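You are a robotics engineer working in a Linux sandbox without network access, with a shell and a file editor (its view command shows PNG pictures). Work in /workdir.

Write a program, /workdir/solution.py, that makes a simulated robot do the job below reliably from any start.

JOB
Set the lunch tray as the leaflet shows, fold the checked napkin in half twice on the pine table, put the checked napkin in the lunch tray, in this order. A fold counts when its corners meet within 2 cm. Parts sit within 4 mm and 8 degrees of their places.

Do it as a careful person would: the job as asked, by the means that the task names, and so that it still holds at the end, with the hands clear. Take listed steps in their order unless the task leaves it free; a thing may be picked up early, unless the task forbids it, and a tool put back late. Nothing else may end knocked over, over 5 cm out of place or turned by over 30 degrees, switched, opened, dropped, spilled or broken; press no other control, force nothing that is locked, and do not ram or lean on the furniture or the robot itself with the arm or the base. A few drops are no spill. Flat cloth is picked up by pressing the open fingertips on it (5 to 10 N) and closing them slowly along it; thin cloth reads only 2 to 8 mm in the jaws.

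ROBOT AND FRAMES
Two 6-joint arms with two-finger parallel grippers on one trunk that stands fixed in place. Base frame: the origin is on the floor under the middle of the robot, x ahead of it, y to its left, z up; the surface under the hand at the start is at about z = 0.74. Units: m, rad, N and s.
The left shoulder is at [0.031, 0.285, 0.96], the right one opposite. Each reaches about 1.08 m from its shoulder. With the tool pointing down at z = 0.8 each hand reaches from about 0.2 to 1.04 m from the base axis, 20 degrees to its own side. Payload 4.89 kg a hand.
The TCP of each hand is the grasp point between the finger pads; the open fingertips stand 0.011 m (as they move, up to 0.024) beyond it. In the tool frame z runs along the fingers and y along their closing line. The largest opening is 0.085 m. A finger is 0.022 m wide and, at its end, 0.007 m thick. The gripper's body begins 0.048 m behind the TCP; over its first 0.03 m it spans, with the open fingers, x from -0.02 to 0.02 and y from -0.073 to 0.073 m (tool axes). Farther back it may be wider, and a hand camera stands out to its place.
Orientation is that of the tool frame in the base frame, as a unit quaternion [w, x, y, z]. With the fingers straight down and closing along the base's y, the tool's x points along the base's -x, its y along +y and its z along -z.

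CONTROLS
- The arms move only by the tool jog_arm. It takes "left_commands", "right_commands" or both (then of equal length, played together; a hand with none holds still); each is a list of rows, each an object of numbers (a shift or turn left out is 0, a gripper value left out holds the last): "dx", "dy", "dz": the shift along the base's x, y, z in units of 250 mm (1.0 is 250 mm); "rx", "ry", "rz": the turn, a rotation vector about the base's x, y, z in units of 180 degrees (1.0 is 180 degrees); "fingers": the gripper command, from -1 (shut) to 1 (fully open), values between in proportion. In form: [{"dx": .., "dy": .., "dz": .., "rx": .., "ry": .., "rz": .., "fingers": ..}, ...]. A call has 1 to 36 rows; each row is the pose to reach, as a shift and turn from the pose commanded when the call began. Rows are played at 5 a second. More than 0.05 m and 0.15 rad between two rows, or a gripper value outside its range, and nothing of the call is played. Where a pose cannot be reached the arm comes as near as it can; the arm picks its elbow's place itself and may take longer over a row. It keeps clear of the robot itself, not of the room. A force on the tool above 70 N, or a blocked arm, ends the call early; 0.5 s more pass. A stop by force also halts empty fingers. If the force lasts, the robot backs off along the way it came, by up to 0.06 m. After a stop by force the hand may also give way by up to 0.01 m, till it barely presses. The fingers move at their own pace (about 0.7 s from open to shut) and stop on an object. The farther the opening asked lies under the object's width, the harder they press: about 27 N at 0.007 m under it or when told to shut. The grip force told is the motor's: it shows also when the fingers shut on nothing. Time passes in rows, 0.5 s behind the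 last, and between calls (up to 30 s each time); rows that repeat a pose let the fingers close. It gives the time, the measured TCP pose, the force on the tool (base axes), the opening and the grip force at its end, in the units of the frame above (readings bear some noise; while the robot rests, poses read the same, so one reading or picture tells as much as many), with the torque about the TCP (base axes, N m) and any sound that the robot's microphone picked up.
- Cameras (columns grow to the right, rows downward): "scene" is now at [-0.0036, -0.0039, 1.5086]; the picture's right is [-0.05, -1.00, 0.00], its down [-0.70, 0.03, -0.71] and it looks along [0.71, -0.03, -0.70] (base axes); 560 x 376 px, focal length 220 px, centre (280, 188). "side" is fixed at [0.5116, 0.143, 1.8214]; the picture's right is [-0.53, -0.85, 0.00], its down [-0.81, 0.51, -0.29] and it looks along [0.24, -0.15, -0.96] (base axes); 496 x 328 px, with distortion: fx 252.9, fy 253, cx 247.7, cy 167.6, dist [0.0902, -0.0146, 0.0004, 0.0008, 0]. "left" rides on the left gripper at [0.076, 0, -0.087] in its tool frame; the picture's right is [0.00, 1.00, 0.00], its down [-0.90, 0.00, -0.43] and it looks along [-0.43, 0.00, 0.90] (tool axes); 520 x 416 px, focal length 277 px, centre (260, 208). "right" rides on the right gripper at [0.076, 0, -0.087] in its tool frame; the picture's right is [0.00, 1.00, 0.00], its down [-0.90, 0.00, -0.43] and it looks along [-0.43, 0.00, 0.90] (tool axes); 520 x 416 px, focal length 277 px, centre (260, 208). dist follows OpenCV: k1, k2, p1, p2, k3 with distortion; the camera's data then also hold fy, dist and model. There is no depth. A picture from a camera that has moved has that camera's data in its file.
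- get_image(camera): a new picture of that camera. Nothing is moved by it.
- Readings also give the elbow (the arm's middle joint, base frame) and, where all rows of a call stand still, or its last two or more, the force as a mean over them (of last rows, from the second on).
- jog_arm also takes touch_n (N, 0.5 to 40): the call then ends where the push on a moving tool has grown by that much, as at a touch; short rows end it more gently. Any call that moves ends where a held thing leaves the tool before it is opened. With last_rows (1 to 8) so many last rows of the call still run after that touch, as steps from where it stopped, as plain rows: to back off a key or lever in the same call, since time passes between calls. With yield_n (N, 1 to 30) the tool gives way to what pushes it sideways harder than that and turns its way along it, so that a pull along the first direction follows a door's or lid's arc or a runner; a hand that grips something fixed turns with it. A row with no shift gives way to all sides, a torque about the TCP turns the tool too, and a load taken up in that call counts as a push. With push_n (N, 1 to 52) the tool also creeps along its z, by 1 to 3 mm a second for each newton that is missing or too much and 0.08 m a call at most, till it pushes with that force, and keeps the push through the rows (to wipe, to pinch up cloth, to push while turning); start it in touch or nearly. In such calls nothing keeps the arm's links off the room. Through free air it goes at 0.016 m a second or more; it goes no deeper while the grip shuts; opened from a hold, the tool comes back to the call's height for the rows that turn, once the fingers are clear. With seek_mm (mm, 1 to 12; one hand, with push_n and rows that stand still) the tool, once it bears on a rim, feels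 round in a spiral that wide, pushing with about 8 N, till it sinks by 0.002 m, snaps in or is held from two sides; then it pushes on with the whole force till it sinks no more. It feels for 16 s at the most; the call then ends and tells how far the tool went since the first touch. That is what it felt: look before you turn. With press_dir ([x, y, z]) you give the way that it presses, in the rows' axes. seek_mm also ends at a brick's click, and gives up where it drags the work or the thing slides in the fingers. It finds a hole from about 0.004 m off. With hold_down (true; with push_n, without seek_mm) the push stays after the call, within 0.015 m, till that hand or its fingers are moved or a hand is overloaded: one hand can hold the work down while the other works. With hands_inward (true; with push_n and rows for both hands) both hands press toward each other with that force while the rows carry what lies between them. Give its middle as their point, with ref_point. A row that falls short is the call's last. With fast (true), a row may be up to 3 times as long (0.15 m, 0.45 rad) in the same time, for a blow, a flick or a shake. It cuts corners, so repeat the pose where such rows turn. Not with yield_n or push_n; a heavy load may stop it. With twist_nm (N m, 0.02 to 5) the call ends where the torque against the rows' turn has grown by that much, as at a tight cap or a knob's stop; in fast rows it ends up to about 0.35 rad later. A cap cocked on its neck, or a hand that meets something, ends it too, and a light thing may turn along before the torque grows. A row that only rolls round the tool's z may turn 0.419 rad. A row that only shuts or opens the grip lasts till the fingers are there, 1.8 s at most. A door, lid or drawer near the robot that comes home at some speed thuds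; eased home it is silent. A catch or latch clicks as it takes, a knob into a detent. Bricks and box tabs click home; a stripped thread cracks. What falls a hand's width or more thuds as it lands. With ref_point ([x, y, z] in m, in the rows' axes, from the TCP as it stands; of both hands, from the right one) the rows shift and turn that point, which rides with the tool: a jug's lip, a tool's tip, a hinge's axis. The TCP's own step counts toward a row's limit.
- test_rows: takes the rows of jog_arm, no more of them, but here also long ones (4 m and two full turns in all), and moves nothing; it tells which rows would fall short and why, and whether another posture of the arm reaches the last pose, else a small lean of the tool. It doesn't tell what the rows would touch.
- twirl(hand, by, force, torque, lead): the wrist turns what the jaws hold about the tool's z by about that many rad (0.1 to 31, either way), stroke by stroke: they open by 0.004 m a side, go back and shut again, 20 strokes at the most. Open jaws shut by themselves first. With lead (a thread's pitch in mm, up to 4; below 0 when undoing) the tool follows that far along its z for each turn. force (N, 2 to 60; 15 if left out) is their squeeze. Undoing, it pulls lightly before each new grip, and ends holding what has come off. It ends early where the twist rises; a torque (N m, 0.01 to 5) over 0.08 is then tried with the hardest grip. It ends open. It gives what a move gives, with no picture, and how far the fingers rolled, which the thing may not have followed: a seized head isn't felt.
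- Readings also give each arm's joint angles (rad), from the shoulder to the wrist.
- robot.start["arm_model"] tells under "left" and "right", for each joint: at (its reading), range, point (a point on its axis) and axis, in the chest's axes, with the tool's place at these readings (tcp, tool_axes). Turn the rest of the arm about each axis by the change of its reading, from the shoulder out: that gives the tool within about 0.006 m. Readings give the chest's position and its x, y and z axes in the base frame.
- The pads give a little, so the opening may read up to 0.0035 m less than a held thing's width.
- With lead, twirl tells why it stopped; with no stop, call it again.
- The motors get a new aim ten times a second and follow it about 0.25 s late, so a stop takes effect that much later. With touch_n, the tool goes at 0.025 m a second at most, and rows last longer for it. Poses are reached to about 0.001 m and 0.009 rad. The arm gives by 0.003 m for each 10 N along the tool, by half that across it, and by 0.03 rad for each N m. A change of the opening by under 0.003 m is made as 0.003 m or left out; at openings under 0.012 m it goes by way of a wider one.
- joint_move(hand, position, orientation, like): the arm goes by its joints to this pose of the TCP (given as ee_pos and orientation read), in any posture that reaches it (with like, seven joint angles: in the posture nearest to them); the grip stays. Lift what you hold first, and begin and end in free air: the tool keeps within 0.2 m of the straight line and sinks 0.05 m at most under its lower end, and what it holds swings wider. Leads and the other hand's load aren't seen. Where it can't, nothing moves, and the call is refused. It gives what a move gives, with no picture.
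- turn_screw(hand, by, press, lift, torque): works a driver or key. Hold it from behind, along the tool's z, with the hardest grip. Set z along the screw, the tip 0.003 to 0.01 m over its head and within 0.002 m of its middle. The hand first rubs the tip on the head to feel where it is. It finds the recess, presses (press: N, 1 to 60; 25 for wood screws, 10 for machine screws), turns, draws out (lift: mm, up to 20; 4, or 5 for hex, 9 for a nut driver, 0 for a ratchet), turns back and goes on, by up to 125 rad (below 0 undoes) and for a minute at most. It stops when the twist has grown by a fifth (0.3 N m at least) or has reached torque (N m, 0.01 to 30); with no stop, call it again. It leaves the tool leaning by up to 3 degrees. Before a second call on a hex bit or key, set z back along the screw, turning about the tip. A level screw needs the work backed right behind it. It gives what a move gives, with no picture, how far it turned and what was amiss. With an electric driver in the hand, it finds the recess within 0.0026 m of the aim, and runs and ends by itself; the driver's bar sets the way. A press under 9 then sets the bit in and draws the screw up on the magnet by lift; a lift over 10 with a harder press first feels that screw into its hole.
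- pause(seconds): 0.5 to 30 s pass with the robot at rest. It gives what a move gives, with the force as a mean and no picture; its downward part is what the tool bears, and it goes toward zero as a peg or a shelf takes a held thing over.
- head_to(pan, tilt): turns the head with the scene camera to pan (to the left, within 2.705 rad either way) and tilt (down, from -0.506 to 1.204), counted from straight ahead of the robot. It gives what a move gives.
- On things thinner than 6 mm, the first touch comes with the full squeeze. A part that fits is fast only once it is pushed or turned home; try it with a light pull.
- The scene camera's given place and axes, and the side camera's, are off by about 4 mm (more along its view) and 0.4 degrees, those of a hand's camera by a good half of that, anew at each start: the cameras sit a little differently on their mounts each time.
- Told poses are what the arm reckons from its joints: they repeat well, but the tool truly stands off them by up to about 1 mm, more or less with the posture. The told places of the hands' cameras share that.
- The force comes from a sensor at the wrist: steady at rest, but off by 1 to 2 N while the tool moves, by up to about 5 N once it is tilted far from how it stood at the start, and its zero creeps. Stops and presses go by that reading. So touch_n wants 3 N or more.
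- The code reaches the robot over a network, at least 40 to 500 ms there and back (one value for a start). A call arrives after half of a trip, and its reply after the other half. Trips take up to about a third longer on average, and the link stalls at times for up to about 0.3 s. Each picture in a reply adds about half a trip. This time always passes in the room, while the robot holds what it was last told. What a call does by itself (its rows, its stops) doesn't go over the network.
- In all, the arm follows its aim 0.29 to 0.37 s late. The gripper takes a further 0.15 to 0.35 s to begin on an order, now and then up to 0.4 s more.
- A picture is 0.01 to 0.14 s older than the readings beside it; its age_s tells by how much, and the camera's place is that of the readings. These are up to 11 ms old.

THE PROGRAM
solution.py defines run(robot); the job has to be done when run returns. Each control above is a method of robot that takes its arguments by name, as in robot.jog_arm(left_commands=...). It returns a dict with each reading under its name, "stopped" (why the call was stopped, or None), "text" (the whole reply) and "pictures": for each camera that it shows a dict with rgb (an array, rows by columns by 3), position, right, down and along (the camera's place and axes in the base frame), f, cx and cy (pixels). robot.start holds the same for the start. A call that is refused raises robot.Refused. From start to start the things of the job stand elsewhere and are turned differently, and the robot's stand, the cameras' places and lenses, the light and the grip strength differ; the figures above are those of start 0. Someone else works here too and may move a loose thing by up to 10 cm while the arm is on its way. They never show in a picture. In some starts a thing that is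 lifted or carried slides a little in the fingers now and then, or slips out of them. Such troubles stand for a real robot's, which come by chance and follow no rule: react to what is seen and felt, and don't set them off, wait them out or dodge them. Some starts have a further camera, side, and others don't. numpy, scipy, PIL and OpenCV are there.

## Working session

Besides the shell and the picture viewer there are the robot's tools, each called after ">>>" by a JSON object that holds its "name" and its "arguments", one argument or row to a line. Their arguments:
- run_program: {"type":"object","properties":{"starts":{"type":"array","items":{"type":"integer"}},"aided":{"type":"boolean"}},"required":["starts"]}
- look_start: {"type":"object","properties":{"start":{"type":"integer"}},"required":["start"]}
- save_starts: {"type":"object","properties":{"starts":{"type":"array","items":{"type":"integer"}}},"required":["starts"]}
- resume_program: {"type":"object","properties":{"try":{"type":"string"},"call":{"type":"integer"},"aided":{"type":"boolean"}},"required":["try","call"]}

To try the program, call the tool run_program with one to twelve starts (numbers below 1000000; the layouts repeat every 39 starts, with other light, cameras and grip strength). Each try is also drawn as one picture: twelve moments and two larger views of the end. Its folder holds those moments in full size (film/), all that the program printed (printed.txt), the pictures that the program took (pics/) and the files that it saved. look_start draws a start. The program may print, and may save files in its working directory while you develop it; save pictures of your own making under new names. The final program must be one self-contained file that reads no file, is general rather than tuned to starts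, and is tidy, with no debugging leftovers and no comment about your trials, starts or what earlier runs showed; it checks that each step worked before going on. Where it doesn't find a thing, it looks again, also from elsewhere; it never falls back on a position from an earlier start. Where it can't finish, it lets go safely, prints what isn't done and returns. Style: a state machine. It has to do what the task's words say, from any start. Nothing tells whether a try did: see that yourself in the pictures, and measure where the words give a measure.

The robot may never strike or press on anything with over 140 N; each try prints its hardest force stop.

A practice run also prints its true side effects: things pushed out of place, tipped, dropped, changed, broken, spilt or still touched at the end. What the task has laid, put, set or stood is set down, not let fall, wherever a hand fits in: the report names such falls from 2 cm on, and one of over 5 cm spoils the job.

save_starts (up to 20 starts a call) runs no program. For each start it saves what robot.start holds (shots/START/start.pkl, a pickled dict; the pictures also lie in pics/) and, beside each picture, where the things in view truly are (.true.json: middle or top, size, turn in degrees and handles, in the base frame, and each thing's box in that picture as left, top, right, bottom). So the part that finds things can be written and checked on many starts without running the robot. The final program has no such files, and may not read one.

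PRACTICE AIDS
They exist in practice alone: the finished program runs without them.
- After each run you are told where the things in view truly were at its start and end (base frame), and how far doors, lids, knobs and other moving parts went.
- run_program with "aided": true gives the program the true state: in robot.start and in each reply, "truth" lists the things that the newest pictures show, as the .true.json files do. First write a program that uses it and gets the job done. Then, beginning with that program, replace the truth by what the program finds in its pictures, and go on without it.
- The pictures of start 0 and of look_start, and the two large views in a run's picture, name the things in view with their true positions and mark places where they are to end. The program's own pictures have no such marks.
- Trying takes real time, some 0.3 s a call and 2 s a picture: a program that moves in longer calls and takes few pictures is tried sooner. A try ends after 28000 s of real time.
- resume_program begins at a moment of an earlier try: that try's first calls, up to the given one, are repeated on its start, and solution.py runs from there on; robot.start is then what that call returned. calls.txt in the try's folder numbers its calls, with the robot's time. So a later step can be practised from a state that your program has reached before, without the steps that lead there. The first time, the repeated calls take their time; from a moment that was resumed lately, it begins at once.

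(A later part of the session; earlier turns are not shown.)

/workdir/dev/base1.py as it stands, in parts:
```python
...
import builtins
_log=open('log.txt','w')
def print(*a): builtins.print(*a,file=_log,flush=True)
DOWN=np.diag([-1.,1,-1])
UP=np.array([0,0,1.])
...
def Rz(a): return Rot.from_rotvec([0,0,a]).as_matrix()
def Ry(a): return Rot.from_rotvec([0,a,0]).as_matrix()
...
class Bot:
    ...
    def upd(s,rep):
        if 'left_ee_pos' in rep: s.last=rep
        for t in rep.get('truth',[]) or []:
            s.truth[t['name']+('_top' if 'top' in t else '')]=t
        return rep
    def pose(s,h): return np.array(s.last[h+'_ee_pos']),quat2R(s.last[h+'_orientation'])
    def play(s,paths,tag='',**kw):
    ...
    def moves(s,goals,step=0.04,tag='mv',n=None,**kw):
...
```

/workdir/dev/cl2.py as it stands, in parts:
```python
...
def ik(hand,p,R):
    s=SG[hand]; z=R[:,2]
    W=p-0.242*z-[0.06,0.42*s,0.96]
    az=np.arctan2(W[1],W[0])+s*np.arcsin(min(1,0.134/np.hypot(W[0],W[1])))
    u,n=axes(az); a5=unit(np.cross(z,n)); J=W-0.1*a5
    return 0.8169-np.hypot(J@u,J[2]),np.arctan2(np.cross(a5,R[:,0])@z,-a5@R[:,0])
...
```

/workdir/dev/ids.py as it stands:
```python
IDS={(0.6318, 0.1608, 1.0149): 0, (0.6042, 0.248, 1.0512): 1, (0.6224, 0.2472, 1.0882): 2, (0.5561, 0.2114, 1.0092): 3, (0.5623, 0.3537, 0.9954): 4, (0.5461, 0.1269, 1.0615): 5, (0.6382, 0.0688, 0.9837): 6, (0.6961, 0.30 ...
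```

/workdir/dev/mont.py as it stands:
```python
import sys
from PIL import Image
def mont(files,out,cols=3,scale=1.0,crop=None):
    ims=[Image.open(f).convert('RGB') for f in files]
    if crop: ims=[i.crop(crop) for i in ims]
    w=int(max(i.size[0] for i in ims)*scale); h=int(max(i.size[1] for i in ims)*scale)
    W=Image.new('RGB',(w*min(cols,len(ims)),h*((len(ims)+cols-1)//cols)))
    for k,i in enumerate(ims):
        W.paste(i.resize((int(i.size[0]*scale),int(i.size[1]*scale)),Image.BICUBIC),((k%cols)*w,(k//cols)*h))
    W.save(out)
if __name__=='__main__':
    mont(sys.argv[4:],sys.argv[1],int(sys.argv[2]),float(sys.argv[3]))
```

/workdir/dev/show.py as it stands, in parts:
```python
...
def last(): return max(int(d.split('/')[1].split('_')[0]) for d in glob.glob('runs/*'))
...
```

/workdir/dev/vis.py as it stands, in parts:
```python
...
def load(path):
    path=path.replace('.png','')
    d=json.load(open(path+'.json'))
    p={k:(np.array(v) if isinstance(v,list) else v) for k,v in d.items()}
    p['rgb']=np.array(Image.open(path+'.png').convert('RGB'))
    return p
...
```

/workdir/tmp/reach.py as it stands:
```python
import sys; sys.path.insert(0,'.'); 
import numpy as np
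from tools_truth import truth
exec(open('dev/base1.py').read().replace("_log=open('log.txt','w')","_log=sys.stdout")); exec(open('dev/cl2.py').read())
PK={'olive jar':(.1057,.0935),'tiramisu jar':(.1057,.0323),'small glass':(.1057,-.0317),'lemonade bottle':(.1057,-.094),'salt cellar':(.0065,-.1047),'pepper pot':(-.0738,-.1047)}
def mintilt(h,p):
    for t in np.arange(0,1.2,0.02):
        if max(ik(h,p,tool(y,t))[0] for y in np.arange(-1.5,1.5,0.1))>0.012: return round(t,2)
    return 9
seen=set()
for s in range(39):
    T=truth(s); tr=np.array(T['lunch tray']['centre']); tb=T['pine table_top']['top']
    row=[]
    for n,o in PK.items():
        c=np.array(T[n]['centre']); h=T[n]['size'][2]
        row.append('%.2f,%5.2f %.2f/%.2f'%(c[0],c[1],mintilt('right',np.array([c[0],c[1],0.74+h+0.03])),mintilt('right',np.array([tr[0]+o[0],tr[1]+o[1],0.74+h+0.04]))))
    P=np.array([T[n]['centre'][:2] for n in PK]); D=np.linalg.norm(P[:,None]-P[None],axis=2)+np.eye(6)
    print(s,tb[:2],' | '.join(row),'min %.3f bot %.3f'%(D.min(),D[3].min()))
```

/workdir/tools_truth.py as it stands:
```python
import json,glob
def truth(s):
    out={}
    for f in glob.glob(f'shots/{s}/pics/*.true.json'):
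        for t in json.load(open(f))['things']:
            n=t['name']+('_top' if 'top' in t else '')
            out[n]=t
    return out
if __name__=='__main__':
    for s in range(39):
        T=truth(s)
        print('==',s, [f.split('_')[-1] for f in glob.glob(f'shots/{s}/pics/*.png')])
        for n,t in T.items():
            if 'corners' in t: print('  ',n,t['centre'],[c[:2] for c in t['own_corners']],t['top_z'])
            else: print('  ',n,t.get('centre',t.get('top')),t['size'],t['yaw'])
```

```bash
cd /workdir; sed -i "s/tr=np.array(T\['lunch tray'\]\['centre'\]); tb=T\['pine table_top'\]\['top'\]/tb=T['pine table_top']['top']; tr=np.array(tb)+[-0.098,-0.225,0]/; s/        c=np.array(T\[n\]/        if n not in T: row.append('--'); continue\n        c=np.array(T[n]/; s/for n in PK\]); D=/if n in T else np.random.rand(2)*9 for n in PK]); D=/" tmp/reach.py; python3 tmp/reach.py | tr -d ' ' | cut -c1-170
```

```text
0[0.992,-0.02]0.71,-0.300.00/0.30|0.80,-0.420.00/0.24|0.86,-0.500.00/0.20|0.93,-0.460.00/0.22|0.69,-0.110.00/0.00|0.69,-0.420.00/0.00min0.088bot0.088
1[0.842,0.18]0.55,-0.020.00/0.06|0.53,0.060.00/0.00|0.85,-0.290.00/0.00|0.62,-0.250.00/0.00|0.57,-0.080.00/0.00|0.53,-0.160.00/0.00min0.065bot0.125
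2[0.842,0.13]0.56,-0.010.00/0.00|0.68,-0.300.00/0.00|0.88,-0.420.00/0.00|0.64,-0.370.00/0.00|0.75,-0.310.00/0.00|0.53,-0.130.00/0.00min0.080bot0.087
3[0.942,0.08]0.66,-0.160.00/0.24|0.64,-0.040.00/0.16|0.75,-0.340.00/0.08|0.62,-0.360.00/0.08|0.91,-0.350.00/0.00|0.62,0.130.00/0.00min0.115bot0.134
4[0.892,0.18]0.56,-0.040.00/0.24|0.58,0.070.00/0.12|0.75,-0.320.00/0.02|0.88,-0.260.00/0.00|0.62,-0.070.00/0.00|0.70,-0.230.00/0.00min0.062bot0.149
5[0.992,0.08]0.70,-0.040.00/0.46|0.70,-0.160.00/0.36|0.75,-0.420.00/0.28|0.74,-0.330.00/0.28|0.84,-0.380.00/0.00|0.94,-0.310.00/0.00min0.093bot0.093
6[0.992,-0.02]0.69,-0.280.00/0.30|0.70,-0.130.00/0.24|0.70,-0.370.00/0.20|1.00,-0.460.22/0.22|0.88,-0.460.00/0.00|0.69,-0.460.00/0.00min0.088bot0.126
7[0.942,0.13]0.66,-0.080.00/0.34|0.62,0.030.00/0.22|0.75,-0.280.00/0.14|0.65,-0.300.00/0.12|0.79,-0.360.00/0.00|1.03,-0.290.30/0.00min0.087bot0.110
8[0.942,0.18]0.84,-0.290.00/0.44|0.66,-0.000.00/0.32|0.69,-0.250.00/0.22|0.73,-0.340.00/0.18|0.94,-0.250.00/0.00|0.60,-0.190.00/0.00min0.095bot0.095
9[0.942,0.08]0.67,-0.430.00/0.24|0.65,-0.240.00/0.16|0.72,-0.340.00/0.08|0.86,-0.350.00/0.08|0.94,-0.470.00/0.00|0.65,-0.150.00/0.00min0.096bot0.138
10[0.892,0.03]0.60,-0.220.00/0.00|0.59,-0.080.00/0.00|0.95,-0.440.00/0.00|0.75,-0.380.00/0.00|0.58,-0.330.00/0.00|0.82,-0.480.00/0.00min0.114bot0.118
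11[0.892,0.08]0.63,-0.330.00/0.06|0.60,-0.090.00/0.00|0.78,-0.390.00/0.00|0.90,-0.450.00/0.00|0.90,-0.360.00/0.00|0.60,-0.180.00/0.00min0.087bot0.087
12[0.992,0.13]0.70,-0.070.00/0.58|0.71,-0.010.00/0.44|0.76,-0.370.00/0.34|0.85,-0.310.00/0.32|0.93,-0.270.00/0.00|0.69,-0.170.00/0.00min0.064bot0.085
13[0.942,0.18]0.66,0.060.00/0.44|0.66,-0.190.00/0.32|0.91,-0.270.00/0.22|0.75,-0.330.00/0.18|0.97,-0.280.06/0.00|0.74,-0.240.00/0.00min0.067bot0.090
14[0.942,-0.02]0.64,-0.150.00/0.10|0.73,-0.530.00/0.04|0.68,-0.430.00/0.00|0.86,-0.540.00/0.02|0.97,-0.420.02/0.00|0.90,-0.420.00/0.00min0.069bot0.128
15[0.942,0.13]0.65,0.050.00/0.34|0.62,-0.140.00/0.22|0.65,-0.320.00/0.14|0.82,-0.360.00/0.12|0.77,-0.270.00/0.00|0.64,-0.230.00/0.00min0.083bot0.100
16[0.992,0.03]0.69,-0.350.00/0.38|0.70,-0.140.00/0.30|0.94,-0.470.00/0.24|0.95,-0.380.02/0.24|0.67,-0.270.00/0.00|0.77,-0.470.00/0.00min0.086bot0.089
17[0.842,-0.02]0.57,-0.480.00/0.00|0.55,-0.120.00/0.00|0.56,-0.410.00/0.00|0.82,-0.480.00/0.00|0.52,-0.270.00/0.00|0.66,-0.420.00/0.00min0.078bot0.176
18[0.842,0.08]0.59,-0.350.00/0.00|0.54,-0.040.00/0.00|0.59,-0.420.00/0.00|0.79,-0.390.00/0.00|0.71,-0.330.00/0.00|0.53,-0.270.00/0.00min0.073bot0.102
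19[0.942,0.08]0.65,-0.260.00/0.24|0.64,-0.130.00/0.16|0.77,-0.330.00/0.08|0.87,-0.410.00/0.08|0.75,-0.410.00/0.00|0.67,-0.330.00/0.00min0.079bot0.121
20[0.992,0.08]0.91,-0.370.00/0.46|0.66,0.060.00/0.36|0.69,-0.270.00/0.28|0.86,-0.450.00/0.28|0.70,-0.350.00/0.00|0.70,-0.160.00/0.00min0.090bot0.093
21[0.942,0.13]0.65,-0.090.00/0.34|0.64,0.000.00/0.22|0.75,-0.410.00/0.14|0.87,-0.410.00/0.12|0.65,-0.190.00/0.00|0.88,-0.280.00/0.00min0.092bot0.117
22[0.942,0.18]0.64,-0.050.00/0.44|0.63,0.060.00/0.32|0.65,-0.140.00/0.22|0.93,-0.240.00/0.18|0.81,-0.300.00/0.00|0.70,-0.260.00/0.00min0.096bot0.136
23[0.842,0.08]0.60,-0.430.00/0.00|0.55,-0.050.00/0.00|0.66,-0.330.00/0.00|0.73,-0.430.00/0.00|0.85,-0.350.00/0.00|0.56,-0.250.00/0.00min0.107bot0.125
24[0.842,0.13]0.54,-0.180.00/0.00|0.54,-0.000.00/0.00|0.66,-0.270.00/0.00|0.76,-0.300.00/0.00|0.54,-0.080.00/0.00|0.54,-0.270.00/0.00min0.075bot0.113
25[0.842,0.13]0.60,-0.350.00/0.00|0.51,-0.050.00/0.00|0.56,-0.200.00/0.00|0.79,-0.290.00/0.00|0.78,-0.380.00/0.00|0.56,0.030.00/0.00min0.091bot0.093
26[0.942,0.03]0.64,-0.200.00/0.16|0.69,-0.380.00/0.10|0.74,-0.520.00/0.04|0.99,-0.400.16/0.04|0.67,-0.490.00/0.00|0.86,-0.370.00/0.00min0.077bot0.129
27[0.992,0.08]0.71,-0.120.00/0.46|0.70,-0.020.00/0.36|0.70,-0.240.00/0.28|0.85,-0.500.00/0.28|0.98,-0.330.06/0.00|0.87,-0.360.00/0.00min0.100bot0.146
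28[0.992,0.03]0.68,-0.150.00/0.38|0.69,-0.060.00/0.30|0.74,-0.420.00/0.24|0.98,-0.390.12/0.24|0.82,-0.460.00/0.00|0.71,-0.250.00/0.00min0.084bot0.181
29[0.942,0.18]0.62,-0.090.00/0.44|0.66,0.080.00/0.32|0.89,-0.260.00/0.22|0.68,-0.240.00/0.18|0.78,-0.230.00/0.00|0.75,-0.360.00/0.00min0.108bot0.108
30[0.892,0.03]0.61,-0.150.00/0.00|0.58,-0.240.00/0.00|0.68,-0.470.00/0.00|0.82,-0.490.00/0.00|0.63,-0.370.00/0.00|0.91,-0.380.00/0.00min0.088bot0.141
31[0.992,0.08]0.69,-0.190.00/0.46|0.69,-0.010.00/0.36|0.71,-0.340.00/0.28|0.93,-0.330.00/0.28|0.82,-0.320.00/0.00|0.79,-0.370.00/0.00min0.062bot0.105
32[0.842,0.03]0.53,-0.150.00/0.00|0.56,-0.060.00/0.00|0.54,-0.420.00/0.00|0.66,-0.380.00/0.00|0.84,-0.400.00/0.00|0.57,-0.240.00/0.00min0.099bot0.126
33[0.892,0.03]0.61,-0.210.00/0.00|0.60,-0.090.00/0.00|0.61,-0.400.00/0.00|0.86,-0.430.00/0.00|0.73,-0.470.00/0.00|0.58,-0.270.00/0.00min0.068bot0.141
34[0.892,0.13]0.60,-0.340.00/0.14|0.59,0.030.00/0.04|0.60,-0.220.00/0.00|0.82,-0.350.00/0.00|0.70,-0.270.00/0.00|0.61,-0.150.00/0.00min0.074bot0.139
35[0.942,0.03]0.66,-0.330.00/0.16|0.62,-0.240.00/0.10|0.65,-0.420.00/0.04|0.94,-0.410.00/0.04|0.75,-0.420.00/0.00|0.82,-0.400.00/0.00min0.075bot0.121
36[0.942,0.08]0.65,-0.230.00/0.24|0.63,-0.020.00/0.16|0.90,-0.370.00/0.08|0.82,-0.360.00/0.08|0.62,-0.340.00/0.00|0.66,-0.430.00/0.00min0.083bot0.083
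37[0.892,0.03]0.61,-0.180.00/0.00|0.57,-0.030.00/0.00|0.65,-0.430.00/0.00|0.82,-0.460.00/0.00|0.58,-0.350.00/0.00|0.73,-0.360.00/0.00min0.099bot0.130
38[0.842,0.18]0.53,-0.040.00/0.06|0.56,0.080.00/0.00|0.57,-0.250.00/0.00|0.57,-0.330.00/0.00|0.69,-0.230.00/0.00|0.53,-0.130.00/0.00min0.081bot0.084
```

```bash
cd /workdir; cat > tmp/j6.py <<'E'
import sys; sys.path.insert(0,'.'); 
import numpy as np
exec(open('dev/base1.py').read().replace("_log=open('log.txt','w')","_log=sys.stdout")); exec(open('dev/cl2.py').read())
def T(yaw,tilt,roll): return Rz(yaw)@Ry(-tilt)@DOWN@Rz(roll)
for p in ([1.0,0.0,0.82],[0.55,0.1,0.8],[0.55,-0.45,0.8],[1.0,-0.45,0.8]):
    for t in (0.45,0.6):
        print(p,t,[(round(float(y),1),)+tuple(np.round(ik('right',np.array(p),T(y,t,np.pi)),3).tolist()) for y in np.arange(-1.2,1.3,0.3)])
print([np.round(ik('right',np.array([.7,-.3,1.]),T(0,0,r)),2) for r in (0,1,2,3)])
print([np.round(ik('right',np.array([.7,-.3,1.]),T(r,0,0)),2) for r in (0,1,2,3)])
E
python3 tmp/j6.py; python3 -c "
import pickle;d=pickle.load(open('/workdir/shots/0/start.pkl','rb'));print(d['arm_model']['right'])"
```

```text
[1.0, 0.0, 0.82] 0.45 [(-1.2, -0.118, 1.547), (-0.9, -0.086, 1.883), (-0.6, -0.058, 2.217), (-0.3, -0.034, 2.539), (0.0, -0.018, 2.85), (0.3, -0.009, -3.131), (0.6, -0.009, -2.828), (0.9, -0.018, -2.517), (1.2, -0.036, -2.193)]
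[1.0, 0.0, 0.82] 0.6 [(-1.2, -0.122, 1.508), (-0.9, -0.081, 1.873), (-0.6, -0.045, 2.23), (-0.3, -0.017, 2.56), (0.0, 0.004, 2.863), (0.3, 0.015, -3.132), (0.6, 0.016, -2.843), (0.9, 0.005, -2.537), (1.2, -0.017, -2.204)]
[0.55, 0.1, 0.8] 0.45 [(-1.2, 0.157, 1.14), (-0.9, 0.189, 1.456), (-0.6, 0.221, 1.791), (-0.3, 0.252, 2.132), (0.0, 0.278, 2.468), (0.3, 0.297, 2.794), (0.6, 0.31, 3.114), (0.9, 0.313, -2.851), (1.2, 0.306, -2.524)]
[0.55, 0.1, 0.8] 0.6 [(-1.2, 0.138, 1.063), (-0.9, 0.18, 1.395), (-0.6, 0.222, 1.757), (-0.3, 0.26, 2.126), (0.0, 0.292, 2.477), (0.3, 0.317, 2.804), (0.6, 0.333, 3.115), (0.9, 0.338, -2.859), (1.2, 0.331, -2.533)]
[0.55, -0.45, 0.8] 0.45 [(-1.2, 0.476, 2.136), (-0.9, 0.504, 2.488), (-0.6, 0.526, 2.838), (-0.3, 0.541, -3.098), (0.0, 0.546, -2.748), (0.3, 0.54, -2.392), (0.6, 0.522, -2.033), (0.9, 0.494, -1.684), (1.2, 0.46, -1.355)]
[0.55, -0.45, 0.8] 0.6 [(-1.2, 0.482, 2.106), (-0.9, 0.516, 2.479), (-0.6, 0.545, 2.837), (-0.3, 0.565, -3.098), (0.0, 0.574, -2.743), (0.3, 0.567, -2.369), (0.6, 0.545, -1.982), (0.9, 0.508, -1.602), (1.2, 0.463, -1.256)]
[1.0, -0.45, 0.8] 0.45 [(-1.2, 0.019, 2.057), (-0.9, 0.045, 2.388), (-0.6, 0.066, 2.706), (-0.3, 0.078, 3.014), (0.0, 0.083, -2.964), (0.3, 0.078, -2.654), (0.6, 0.065, -2.332), (0.9, 0.043, -1.999), (1.2, 0.014, -1.662)]
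[1.0, -0.45, 0.8] 0.6 [(-1.2, 0.028, 2.058), (-0.9, 0.06, 2.404), (-0.6, 0.085, 2.723), (-0.3, 0.101, 3.02), (0.0, 0.107, -2.972), (0.3, 0.102, -2.671), (0.6, 0.085, -2.347), (0.9, 0.058, -1.995), (1.2, 0.022, -1.628)]
[array([0.21, 0.02]), array([ 0.21, -0.98]), array([ 0.21, -1.98]), array([ 0.21, -2.98])]
[array([0.21, 0.02]), array([0.21, 1.02]), array([0.21, 2.02]), array([0.21, 3.02])]
{'at': [-0.12322, 0.23527, 0.0, 1.56399, 1.80048, 1.57359, -0.12392], 'range': [[-2.96706, 2.96706], [-1.65806, 1.95477], [0.0, 0.0], [0.03491, 2.86234], [-1.15192, 4.76475], [-2.96706, 2.96706], [-3.05433, 3.05433]], 'point': [[0.06, -0.42, 0.0], [0.077, -0.283, 0.0], [0.077, -0.283, 0.0], [0.1592, -0.4252, 0.4133], [0.5381, -0.4721, 0.3245], [0.5537, -0.3461, 0.3245], [0.653, -0.3587, 0.2246]], 'axis': [[0.0, 0.0, 1.0], [0.1229, 0.9924, 0.0], [0.0, 0.0, 0.0], [0.1229, 0.9924, 0.0], [-0.1229, -0.9924, 0.0], [-0.9924, 0.1229, -0.0012], [0.0009, -0.0029, -1.0]], 'slides': [False, False, False, False, False, False, False], 'tcp': [0.6532, -0.3591, 0.0826], 'tool_axes': [[-1.0, -0.0008, -0.0009], [-0.0008, 1.0, -0.0029], [0.0009, -0.0029, -1.0]]}
```

```bash
cd /workdir; cat > dev/it1.py <<'E'
PK={'olive jar':(.1057,.0935),'tiramisu jar':(.1057,.0323),'small glass':(.1057,-.0317),'lemonade bottle':(.1057,-.094),'salt cellar':(.0065,-.1047),'pepper pot':(-.0738,-.1047)}
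def T(yaw,tilt,roll=np.pi): return Rz(yaw)@Ry(-tilt)@DOWN@Rz(roll)
LOG=[]
def shot(b,tag,c='right'):
    rep=b.upd(b.r.get_image(camera=c)); 
    LOG.append(dict(tag=tag,cam=c,truth=rep.get('truth'),pos=b.last['right_ee_pos'],quat=b.last['right_orientation'],gap=b.last['right_finger_gap']))
    json.dump(LOG,open('shots.json','w'))
CUR=[None]
def go(b,pts,g=None,step=0.045,tag='go',**kw):
    # pts: (x,y,z,yaw,tilt,roll)
    V=[CUR[0]]+[np.array(p,float) for p in pts]; L=[]
    for a,c in zip(V[:-1],V[1:]):
        d=c-a; n=int(max(1,np.ceil(np.linalg.norm(d[:3])/step),np.ceil(np.abs(d[3:]).sum()/0.14)))
        L+=[a+d*(i+1)/n for i in range(n)]
    if not kw: L.append(L[-1])
    for i in range(0,len(L),36):
        rep=b.play({'right':[(v[:3],T(*v[3:]),g) for v in L[i:i+36]]},tag,**kw)
    CUR[0]=np.r_[b.pose('right')[0],V[-1][3:]]
    if not kw and np.linalg.norm(CUR[0][:3]-V[-1][:3])>0.004: print('RESULT short',tag,V[-1],CUR[0],rep['stopped'])
    return rep
def clearance(p,R,gap,obs):
    # spheres on the gripper
    S=[(0,s*(gap/2+0.004),0.012,0.012) for s in(1,-1)]+[(0,s*(gap/2+0.012),-0.02,0.015) for s in(1,-1)]+[(0,s*(gap/4+0.032),-0.058,0.02) for s in(1,-1)]+[(0,0,-0.09,0.042),(0,0,-0.14,0.045)]
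    m=1
    for x,y,z,r in S:
        q=p+R@[x,y,z]
        for c,rad,top in obs:
            m=min(m,np.hypot(max(0,np.linalg.norm(q[:2]-c[:2])-rad),max(0,q[2]-top))-r)
    return m
def pose_at(c,z,yaw,t):
    return np.r_[np.array([c[0],c[1],z])-0.012*T(yaw,t)[:,2],yaw,t,np.pi]
def choose(c,z,t,gap,obs,up=0.1):
    best=(-9,0)
    for yaw in np.arange(-0.4,2.6,0.05):
        v=pose_at(c,z,yaw,t); R=T(*v[3:])
        s,j=ik('right',v[:3],R); s=min(s,ik('right',v[:3]+up*UP,R)[0])
        if not(-2.98<j<-0.5) : continue
        sc=min(clearance(v[:3],R,gap,obs),0.02)+10*min(s-0.01,0)-0.003*(j+3)
        if sc>best[0]: best=(sc,yaw,s)
    return best
def main(robot):
    b=Bot(robot); sid=IDS.get(tuple(robot.start['left_ee_pos']),-1)
    b.moves({'left':([0.5,0.5,1.08],DOWN,None)})
    CUR[0]=np.r_[b.pose('right')[0],0,0,0]
    go(b,[(0.72,-0.38,1.12,0.1,0.45,np.pi)]); shot(b,'survey')
    go(b,[(0.70,-0.10,1.12,0.6,0.45,np.pi)]); shot(b,'survey')
    shot(b,'scene','scene')
    tr=np.array(b.truth['lunch tray']['centre'])
    go(b,[(tr[0]-0.02,tr[1],0.93,0.6,0.45,np.pi)]); shot(b,'tray')
    go(b,[(tr[0]-0.03,tr[1]+0.02,0.93,1.6,0.45,np.pi)]); shot(b,'tray')
    go(b,[(tr[0]-0.02,tr[1]-0.02,0.93,-0.9+0,0.0,0)]); shot(b,'tray')
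    go(b,[(tr[0]-0.02,tr[1],0.93,0.6,0.45,np.pi)])
    for i,(n,o) in enumerate(PK.items()):
        it=b.truth[n]; c=np.array(it['centre']); D,_,h=it['size']
        obs=[(np.array(b.truth[m]['centre']),b.truth[m]['size'][0]/2,b.truth[m]['foot_top_z'][1]) for m in PK if m!=n]
        gz=max(0.041,h-0.022); goal=tr+[o[0],o[1],0]
        for t in (0.45,0.55,0.65,0.75):
            A=choose(c,TZ+gz,t,D+0.022,obs); B=choose(goal,TZ+gz+0.006,t,D+0.008,obs,0.06)
            if min(A[2],B[2])>0.009: break
        print('RESULT plan',n,t,np.round(A,3),np.round(B,3))
        v=pose_at(c,TZ+gz,A[1],t); hi=lambda v,z:np.r_[v[:2],z,v[3:]]
        zt=max(0.915,v[2]+0.07)
        go(b,[hi(CUR[0],max(zt,CUR[0][2])),hi(v,zt),hi(v,v[2]+0.07)],D+0.022); shot(b,'hover '+n)
        c2=np.array(b.truth[n]['centre'])
        if np.linalg.norm(c2-c)>0.002:
            print('RESULT moved',n,c,c2); c=c2; A=choose(c,TZ+gz,t,D+0.022,obs); v=pose_at(c,TZ+gz,A[1],t)
            go(b,[hi(v,v[2]+0.07)],D+0.022)
        go(b,[v],step=0.02); shot(b,'at '+n)
        rep=go(b,[v]*3,0,tag='shut'); print('RESULT grip',n,rep['right_finger_gap'],rep['right_grip_force'],(np.array(b.truth[n]['centre'])-c).round(3))
        w=pose_at(goal,TZ+gz+0.006,B[1],t)
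        zc=0.79
        for q,rad,top in obs:
            s=np.clip((q-c)[:2]@(goal-c)[:2]/np.sum((goal-c)[:2]**2),0,1)
            if np.linalg.norm((c+s*(goal-c)-q)[:2])<rad+0.075: zc=max(zc,top+0.015)
        dz=zc-TZ
        go(b,[hi(v,v[2]+dz)],step=0.03,tag='lift'); shot(b,'held '+n)
        go(b,[hi(w,v[2]+dz)],step=0.04,tag='carry'); shot(b,'over '+n)
        it=b.truth[n]; e=np.array(it['centre'])-goal; print('RESULT over',n,e.round(4),it['tilt'],b.last['right_finger_gap'])
        tr2=np.array(b.truth['lunch tray']['centre'])
        if np.linalg.norm(tr2-tr)>0.002: print('RESULT tray moved',tr,tr2)
        off=OFF[(i+sid)%len(OFF)]; w[:2]+=np.array(off)/1000
        go(b,[hi(w,w[2]+0.028)],step=0.03); shot(b,'rim '+n)
        rep=go(b,[hi(w,w[2]-0.004)],step=0.004,touch_n=5,tag='insert')
        print('RESULT insert',n,off,'dz %.4f'%(CUR[0][2]-w[2]),rep['stopped'],rep['right_wrist_force'],rep['right_torque'])
        if CUR[0][2]-w[2]>0.006:
            rep=go(b,[CUR[0]]*3,push_n=8,seek_mm=5,press_dir=[0,0,-1],tag='seek')
            print('RESULT seek',(CUR[0]-w)[:3].round(4),rep['stopped'],rep['text'][:300])
        go(b,[CUR[0]]*2,b.last['right_finger_gap']+0.009)
        go(b,[hi(CUR[0],CUR[0][2]+0.07)],step=0.025); shot(b,'done '+n)
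        it=b.truth[n]; print('RESULT end',n,(np.array(it['centre'])-goal).round(4),it['tilt'],it['foot_top_z'],'t',b.last['t'])
    go(b,[hi(CUR[0],0.95),(tr[0]-0.02,tr[1],0.97,0.6,0.45,np.pi)]); shot(b,'final')
OFF=[(0,0),(1.5,0),(0,-2),(0,0),(-2.5,1),(2,3)]
def run(robot):
    try: main(robot)
    except Exception as e:
        import traceback; print('RESULT crash',traceback.format_exc())
E
cat dev/base1.py dev/ids.py dev/cl2.py dev/it1.py > solution.py
```

```text
(no output)
```

>>> {"name": "run_program", "arguments": {
  "starts": [0,1,12],
  "aided": true
}}

```text
start 0: the program ran to its end; ended at 227 s after 112 calls; force stops 0; side effects: none; picture: runs/020_start0/film.png
truly, at the start (base frame, m): olive jar middle [0.708, -0.302, 0.766], turned -108.0 degrees; tiramisu jar middle [0.801, -0.424, 0.771], turned -95.0 degrees; small glass middle [0.858, -0.503, 0.777], turned -84.0 degrees; lemonade bottle middle [0.932, -0.455, 0.809], turned 72.0 degrees; salt cellar middle [0.689, -0.113, 0.768], turned 22.0 degrees; pepper pot middle [0.69, -0.42, 0.768], turned -117.0 degrees; checked napkin middle [0.838, 0.133, 0.74], its own corners [[0.683, 0.311, 0.741], [0.663, -0.012, 0.741], [0.985, -0.039, 0.741], [1.005, 0.284, 0.741]], 100% lying open; pine table top [0.992, -0.02, 0.74], turned -90.0 degrees; lunch tray top [0.863, -0.223, 0.746], turned -90.0 degrees; lunch tray middle [0.894, -0.245, 0.754], turned -90.0 degrees
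truly, at the end (base frame, m): olive jar middle [0.997, -0.15, 0.772], turned -100.0 degrees; tiramisu jar middle [0.999, -0.211, 0.777], turned -30.0 degrees; small glass middle [0.998, -0.275, 0.783], turned -14.0 degrees; lemonade bottle middle [0.915, -0.296, 0.778], turned -31.0 degrees; salt cellar middle [0.898, -0.349, 0.774], turned 61.0 degrees; pepper pot middle [0.818, -0.349, 0.774], turned -110.0 degrees; checked napkin middle [0.838, 0.133, 0.74], its own corners [[0.683, 0.311, 0.741], [0.663, -0.012, 0.741], [0.985, -0.039, 0.741], [1.005, 0.284, 0.741]], 100% lying open; pine table top [0.992, -0.02, 0.74], turned -90.0 degrees; lunch tray top [0.862, -0.222, 0.746], turned -91.0 degrees; lunch tray middle [0.893, -0.245, 0.754], turned -91.0 degrees

start 1: the program ran to its end; ended at 184 s after 108 calls; force stops 0; side effects: none; picture: runs/020_start1/film.png
truly, at the start (base frame, m): olive jar middle [0.554, -0.02, 0.766], turned -29.0 degrees; tiramisu jar middle [0.531, 0.063, 0.771], turned 170.0 degrees; small glass middle [0.855, -0.295, 0.777], turned 55.0 degrees; lemonade bottle middle [0.617, -0.249, 0.809], turned 132.0 degrees; salt cellar middle [0.57, -0.083, 0.768], turned 156.0 degrees; pepper pot middle [0.534, -0.156, 0.768], turned 136.0 degrees; checked napkin middle [0.714, 0.37, 0.74], its own corners [[0.578, 0.563, 0.741], [0.525, 0.244, 0.741], [0.843, 0.185, 0.741], [0.895, 0.504, 0.741]], 100% lying open; pine table top [0.842, 0.18, 0.74], turned -90.0 degrees; lunch tray top [0.713, -0.023, 0.746], turned -90.0 degrees; lunch tray middle [0.744, -0.045, 0.754], turned -90.0 degrees
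truly, at the end (base frame, m): olive jar middle [0.852, 0.051, 0.772], turned -78.0 degrees; tiramisu jar middle [0.851, -0.011, 0.777], turned -172.0 degrees; small glass middle [0.852, -0.074, 0.783], turned 112.0 degrees; lemonade bottle middle [0.85, -0.135, 0.815], turned 138.0 degrees; salt cellar middle [0.741, -0.152, 0.781], turned 112.0 degrees; pepper pot middle [0.671, -0.148, 0.774], turned 134.0 degrees; checked napkin middle [0.714, 0.37, 0.74], its own corners [[0.578, 0.563, 0.741], [0.525, 0.244, 0.741], [0.843, 0.185, 0.741], [0.895, 0.504, 0.741]], 100% lying open; pine table top [0.842, 0.18, 0.74], turned -90.0 degrees; lunch tray top [0.716, -0.02, 0.746], turned -90.0 degrees; lunch tray middle [0.747, -0.042, 0.754], turned -90.0 degrees; leaflet middle [1.001, 0.078, 0.873], turned -92.0 degrees

start 12: the program ran to its end; ended at 187 s after 110 calls; force stops 0; side effects: none; picture: runs/020_start12/film.png
truly, at the start (base frame, m): olive jar middle [0.698, -0.07, 0.766], turned -90.0 degrees; tiramisu jar middle [0.706, -0.006, 0.771], turned -104.0 degrees; small glass middle [0.761, -0.367, 0.777], turned 0.0 degrees; lemonade bottle middle [0.853, -0.308, 0.809], turned 100.0 degrees; salt cellar middle [0.931, -0.274, 0.768], turned -76.0 degrees; pepper pot middle [0.695, -0.166, 0.768], turned 124.0 degrees; checked napkin middle [0.874, 0.277, 0.74], its own corners [[0.759, 0.484, 0.741], [0.673, 0.172, 0.741], [0.982, 0.079, 0.741], [1.069, 0.391, 0.741]], 100% lying open; pine table top [0.992, 0.13, 0.74], turned -90.0 degrees; lunch tray top [0.863, -0.073, 0.746], turned -90.0 degrees
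truly, at the end (base frame, m): olive jar middle [1.0, -0.001, 0.772], turned -121.0 degrees; tiramisu jar middle [1.0, -0.061, 0.777], turned -94.0 degrees; small glass middle [0.997, -0.126, 0.783], turned 61.0 degrees; lemonade bottle middle [0.999, -0.188, 0.815], turned 109.0 degrees; salt cellar middle [0.878, -0.266, 0.768], turned -80.0 degrees; pepper pot middle [0.82, -0.197, 0.774], turned 118.0 degrees; checked napkin middle [0.874, 0.277, 0.74], its own corners [[0.759, 0.484, 0.741], [0.673, 0.172, 0.741], [0.982, 0.079, 0.741], [1.069, 0.391, 0.741]], 100% lying open; pine table top [0.992, 0.13, 0.74], turned -90.0 degrees; lunch tray top [0.864, -0.071, 0.746], turned -91.0 degrees; lunch tray middle [0.895, -0.093, 0.754], turned -91.0 degrees; leaflet middle [1.184, 0.138, 0.873], turned -93.0 degrees
```

```bash
cd /workdir; for s in 0 1 12; do echo == $s; grep -E "RESULT" runs/020_start$s/log.txt | cut -c1-260; done; python3 dev/mont.py tmp/a.png 4 0.9 $(ls runs/020_start0/pics/*right.png | sed -n '2,13p')
```

```text
== 0
RESULT plan olive jar 0.45 [0.02  0.15  0.363] [0.02  0.3   0.047]
RESULT grip olive jar 0.0403 26.8 [-0.001  0.001  0.   ]
RESULT over olive jar [-0.0007 -0.0005  0.062 ] 1 0.0403
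RESULT insert olive jar (0, 0) dz 0.0193 stopped in row 4 (right hand): the force on the tool changed by as much as was asked; the commanded pose now lies on the row's line, as far along as the tool got [0.5, -0.6, -0.7] [0.06, 0.14, -0.01]
RESULT seek [-0.0048  0.0021  0.0001] None t: 71.2
RESULT short go [ 0.9899 -0.1509  0.7979  0.3     0.45    3.1416] [ 0.9889 -0.1488  0.7931  0.3     0.45    3.1416] None
RESULT end olive jar [-0.0057  0.0015  0.018 ] 0 [0.746, 0.798] t 75.0
RESULT plan tiramisu jar 0.45 [ 0.02 -0.    0.28] [0.017 1.1   0.023]
RESULT grip tiramisu jar 0.0468 27.1 [0.001 0.    0.   ]
RESULT over tiramisu jar [0.0003 0.0007 0.108 ] 1 0.0468
RESULT tray moved [ 0.894 -0.245  0.754] [ 0.892 -0.245  0.754]
RESULT insert tiramisu jar (1.5, 0) dz 0.0219 stopped in row 5 (right hand): the force on the tool changed by as much as was asked; the commanded pose now lies on the row's line, as far along as the tool got [-0.7, -0.3, 1.7] [-0.03, -0.01, -0.03]
RESULT seek [-0.0033  0.0004 -0.0003] stopped in row 3 (right hand): it sank and bears again, or is held from two sides; the commanded pose is now the measured one t: 99.5
RESULT end tiramisu jar [-0.0017  0.0007  0.023 ] 0 [0.746, 0.808] t 102.5
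RESULT plan small glass 0.45 [ 0.02  -0.1    0.217] [0.017 1.1   0.027]
RESULT grip small glass 0.0507 26.5 [0.    0.001 0.   ]
RESULT over small glass [ 0.0003 -0.0013  0.177 ] 0 0.0507
RESULT tray moved [ 0.894 -0.245  0.754] [ 0.892 -0.244  0.754]
RESULT insert small glass (0, -2) dz 0.0219 stopped in row 5 (right hand): the force on the tool changed by as much as was asked; the commanded pose now lies on the row's line, as far along as the tool got [0.1, -0.6, 1.7] [0.03, -0.01, 0.0]
RESULT seek [-0.0002  0.0046  0.0192] None t: 137.4
RESULT short go [ 0.9971 -0.2788  0.829   1.1     0.45    3.1416] [ 0.996  -0.2788  0.8247  1.1     0.45    3.1416] None
RESULT end small glass [0.0003 0.0097 0.04  ] 25 [0.746, 0.841] t 141.2
RESULT plan lemonade bottle 0.45 [ 0.02  -0.     0.132] [0.018 0.65  0.054]
RESULT grip lemonade bottle 0.028 27.1 [0. 0. 0.]
RESULT over lemonade bottle [0.0003 0.001  0.171 ] 0 0.028
RESULT insert lemonade bottle (0, 0) dz 0.0217 stopped in row 5 (right hand): the force on the tool changed by as much as was asked; the commanded pose now lies on the row's line, as far along as the tool got [0.5, -1.0, -0.1] [0.06, 0.15, 0.03]
RESULT seek [ 0.0025 -0.005   0.0228] None t: 174.2
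RESULT short go [ 0.998  -0.3472  0.8956  0.65    0.45    3.1416] [ 0.9978 -0.348   0.8913  0.65    0.45    3.1416] None
RESULT end lemonade bottle [-0.0847  0.043   0.024 ] 106 [0.735, 0.821] t 177.5
RESULT plan salt cellar 0.45 [0.02  0.45  0.322] [0.016 1.15  0.124]
RESULT grip salt cellar 0.03 27.3 [0. 0. 0.]
RESULT over salt cellar [0.0005 0.0007 0.109 ] 0 0.03
RESULT insert salt cellar (-2.5, 1) dz 0.0004 stopped in row 9 (right hand): the force on the tool changed by as much as was asked; the commanded pose now lies on the row's line, as far along as the tool got [0.1, -0.8, 2.6] [0.03, 0.05, 0.0]
RESULT end salt cellar [-0.0025  0.0007  0.02  ] 0 [0.746, 0.802] t 197.7
RESULT plan pepper pot 0.45 [ 0.02  -0.05   0.392] [0.02  0.1   0.263]
RESULT grip pepper pot 0.0288 26.4 [0.    0.001 0.   ]
RESULT over pepper pot [-0.0002  0.0007  0.091 ] 0 0.0288
RESULT insert pepper pot (2, 3) dz 0.0220 stopped in row 4 (right hand): the force on the tool changed by as much as was asked; the commanded pose now lies on the row's line, as far along as the tool got [0.0, -0.5, 2.0] [0.09, 0.07, -0.01]
RESULT seek [-0.0035 -0.0031  0.0002] stopped in row 3 (right hand): it sank and bears again, or is held from two sides; the commanded pose is now the measured one t: 221.2
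RESULT end pepper pot [-0.0022  0.0007  0.02  ] 0 [0.746, 0.802] t 224.2
== 1
RESULT plan olive jar 0.45 [0.017 1.4   0.355] [0.02  0.55  0.107]
RESULT grip olive jar 0.0407 26.2 [-0.001  0.     0.   ]
RESULT over olive jar [-0.0007  0.0005  0.088 ] 0 0.0407
RESULT insert olive jar (1.5, 0) dz 0.0009 stopped in row 9 (right hand): the force on the tool changed by as much as was asked; the commanded pose now lies on the row's line, as far along as the tool got [0.1, 1.2, 0.5] [-0.14, -0.03, -0.02]
RESULT end olive jar [0.0003 0.0005 0.018 ] 0 [0.746, 0.798] t 59.4
RESULT plan tiramisu jar 0.45 [0.02  0.75  0.347] [0.018 1.05  0.12 ]
RESULT grip tiramisu jar 0.0468 26.0 [-0.001  0.     0.   ]
RESULT over tiramisu jar [-0.0007  0.0007  0.09  ] 0 0.0468
RESULT insert tiramisu jar (0, -2) dz 0.0006 stopped in row 8 (right hand): the force on the tool changed by as much as was asked; the commanded pose now lies on the row's line, as far along as the tool got [0.3, 1.5, 0.7] [-0.18, 0.04, -0.01]
RESULT end tiramisu jar [-0.0017 -0.0013  0.023 ] 0 [0.746, 0.808] t 81.1
RESULT plan small glass 0.45 [0.02  0.15  0.214] [0.018 1.15  0.134]
RESULT grip small glass 0.0504 27.3 [0.    0.001 0.   ]
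RESULT over small glass [-0.0007  0.0017  0.105 ] 0 0.0504
RESULT insert small glass (0, 0) dz 0.0009 stopped in row 9 (right hand): the force on the tool changed by as much as was asked; the commanded pose now lies on the row's line, as far along as the tool got [-0.1, 0.3, 1.6] [-0.04, 0.0, 0.0]
RESULT end small glass [0.0003 0.0007 0.029 ] 0 [0.746, 0.821] t 102.3
RESULT plan lemonade bottle 0.45 [0.02  0.25  0.411] [0.02  0.35  0.175]
RESULT grip lemonade bottle 0.0292 27.2 [0. 0. 0.]
RESULT over lemonade bottle [0.0003 0.001  0.151 ] 1 0.0292
RESULT insert lemonade bottle (-2.5, 1) dz -0.0001 stopped in row 8 (right hand): the force on the tool changed by as much as was asked; the commanded pose now lies on the row's line, as far along as the tool got [0.0, 0.9, -1.8] [-0.11, -0.04, -0.04]
RESULT end lemonade bottle [-0.0027  0.002   0.061 ] 0 [0.746, 0.884] t 123.3
RESULT plan salt cellar 0.45 [0.02 0.55 0.41] [0.02  0.35  0.286]
RESULT grip salt cellar 0.0292 26.5 [0. 0. 0.]
RESULT over salt cellar [-0.0005  0.0007  0.172 ] 0 0.0292
RESULT insert salt cellar (2, 3) dz 0.0224 stopped in row 5 (right hand): the force on the tool changed by as much as was asked; the commanded pose now lies on the row's line, as far along as the tool got [-0.1, 1.3, 1.1] [-0.14, -0.11, -0.04]
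RESULT seek [-0.0032 -0.0062  0.0174] stopped in row 3 (right hand): it sank and bears again, or is held from two sides; the commanded pose is now the measured one t: 158.0
RESULT end salt cellar [-0.0095 -0.0023  0.027 ] 64 [0.751, 0.811] t 161.2
RESULT plan pepper pot 0.45 [0.02  0.45  0.479] [0.02  0.4   0.361]
RESULT grip pepper pot 0.0288 26.8 [0. 0. 0.]
RESULT over pepper pot [-0.0002  0.0017  0.1   ] 0 0.0288
RESULT tray moved [ 0.744 -0.045  0.754] [ 0.747 -0.042  0.754]
RESULT insert pepper pot (0, 0) dz -0.0002 stopped in row 8 (right hand): the force on the tool changed by as much as was asked; the commanded pose now lies on the row's line, as far along as the tool got [-0.1, 2.6, 0.6] [-0.17, -0.1, -0.06]
RESULT end pepper pot [0.0008 0.0017 0.02  ] 0 [0.746, 0.802] t 181.2
== 12
RESULT plan olive jar 0.55 [0.018 0.95  0.303] [0.02  0.5   0.015]
RESULT grip olive jar 0.0407 32.0 [0. 0. 0.]
RESULT over olive jar [ 0.0003 -0.0005  0.088 ] 0 0.0407
RESULT insert olive jar (0, 0) dz 0.0009 stopped in row 9 (right hand): the force on the tool changed by as much as was asked; the commanded pose now lies on the row's line, as far along as the tool got [-0.8, 0.5, 1.1] [-0.06, -0.12, -0.09]
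RESULT end olive jar [-0.0007 -0.0005  0.018 ] 0 [0.746, 0.798] t 56.4
RESULT plan tiramisu jar 0.45 [0.02  0.55  0.254] [0.009 0.75  0.012]
RESULT grip tiramisu jar 0.0464 32.1 [0. 0. 0.]
RESULT over tiramisu jar [ 0.0003 -0.0003  0.09  ] 0 0.0464
RESULT insert tiramisu jar (1.5, 0) dz 0.0218 stopped in row 4 (right hand): the force on the tool changed by as much as was asked; the commanded pose now lies on the row's line, as far along as the tool got [-1.9, 0.2, -0.5] [-0.1, -0.06, -0.08]
RESULT seek [-0.0022 -0.0001  0.0001] stopped in row 3 (right hand): it sank and bears again, or is held from two sides; the commanded pose is now the measured one t: 77.5
RESULT end tiramisu jar [-0.0007 -0.0003  0.023 ] 0 [0.746, 0.808] t 80.5
RESULT plan small glass 0.45 [0.02  0.05  0.316] [0.017 1.05  0.01 ]
RESULT grip small glass 0.0521 32.9 [ 0.    -0.001  0.   ]
RESULT over small glass [-0.0027 -0.0023  0.176 ] 0 0.0521
RESULT insert small glass (0, -2) dz 0.0215 stopped in row 4 (right hand): the force on the tool changed by as much as was asked; the commanded pose now lies on the row's line, as far along as the tool got [-0.9, 0.8, 0.5] [-0.09, -0.14, -0.07]
RESULT seek [0.0004 0.0057 0.0177] None t: 115.2
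RESULT short go [ 0.9975 -0.1275  0.8275  1.05    0.45    3.1416] [ 0.9973 -0.1277  0.823   1.05    0.45    3.1416] None
RESULT end small glass [-0.0037 -0.0003  0.029 ] 0 [0.746, 0.821] t 119.0
RESULT plan lemonade bottle 0.45 [0.02  0.15  0.202] [0.02  0.3   0.046]
RESULT grip lemonade bottle 0.0285 32.6 [0. 0. 0.]
RESULT over lemonade bottle [-0.0007  0.      0.151 ] 0 0.0285
RESULT insert lemonade bottle (0, 0) dz 0.0002 stopped in row 9 (right hand): the force on the tool changed by as much as was asked; the commanded pose now lies on the row's line, as far along as the tool got [-0.8, 0.3, -1.8] [-0.05, -0.11, -0.03]
RESULT end lemonade bottle [-0.0007  0.      0.061 ] 0 [0.746, 0.884] t 137.9
RESULT plan salt cellar 0.45 [0.02  0.2   0.138] [0.02  0.3   0.157]
RESULT grip salt cellar 0.0 24.5 [-0.053  0.008  0.   ]
RESULT over salt cellar [-0.0225 -0.0663  0.014 ] 0 0.0
RESULT insert salt cellar (-2.5, 1) dz -0.0035 None [-0.9, 0.2, -0.1] [-0.01, -0.14, -0.04]
RESULT end salt cellar [-0.0225 -0.0663  0.014 ] 0 [0.74, 0.796] t 156.7
RESULT plan pepper pot 0.45 [0.02  0.35  0.338] [0.02  0.3   0.235]
RESULT grip pepper pot 0.0289 32.7 [0.    0.001 0.   ]
RESULT over pepper pot [ 0.0018 -0.0003  0.085 ] 0 0.0289
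RESULT insert pepper pot (2, 3) dz 0.0217 stopped in row 4 (right hand): the force on the tool changed by as much as was asked; the commanded pose now lies on the row's line, as far along as the tool got [-0.5, 0.3, 1.0] [-0.03, -0.12, -0.04]
RESULT seek [-0.0032  0.0001 -0.0004] stopped in row 3 (right hand): it sank and bears again, or is held from two sides; the commanded pose is now the measured one t: 181.3
RESULT end pepper pot [-0.0002  0.0027  0.02  ] 0 [0.746, 0.802] t 184.3
```

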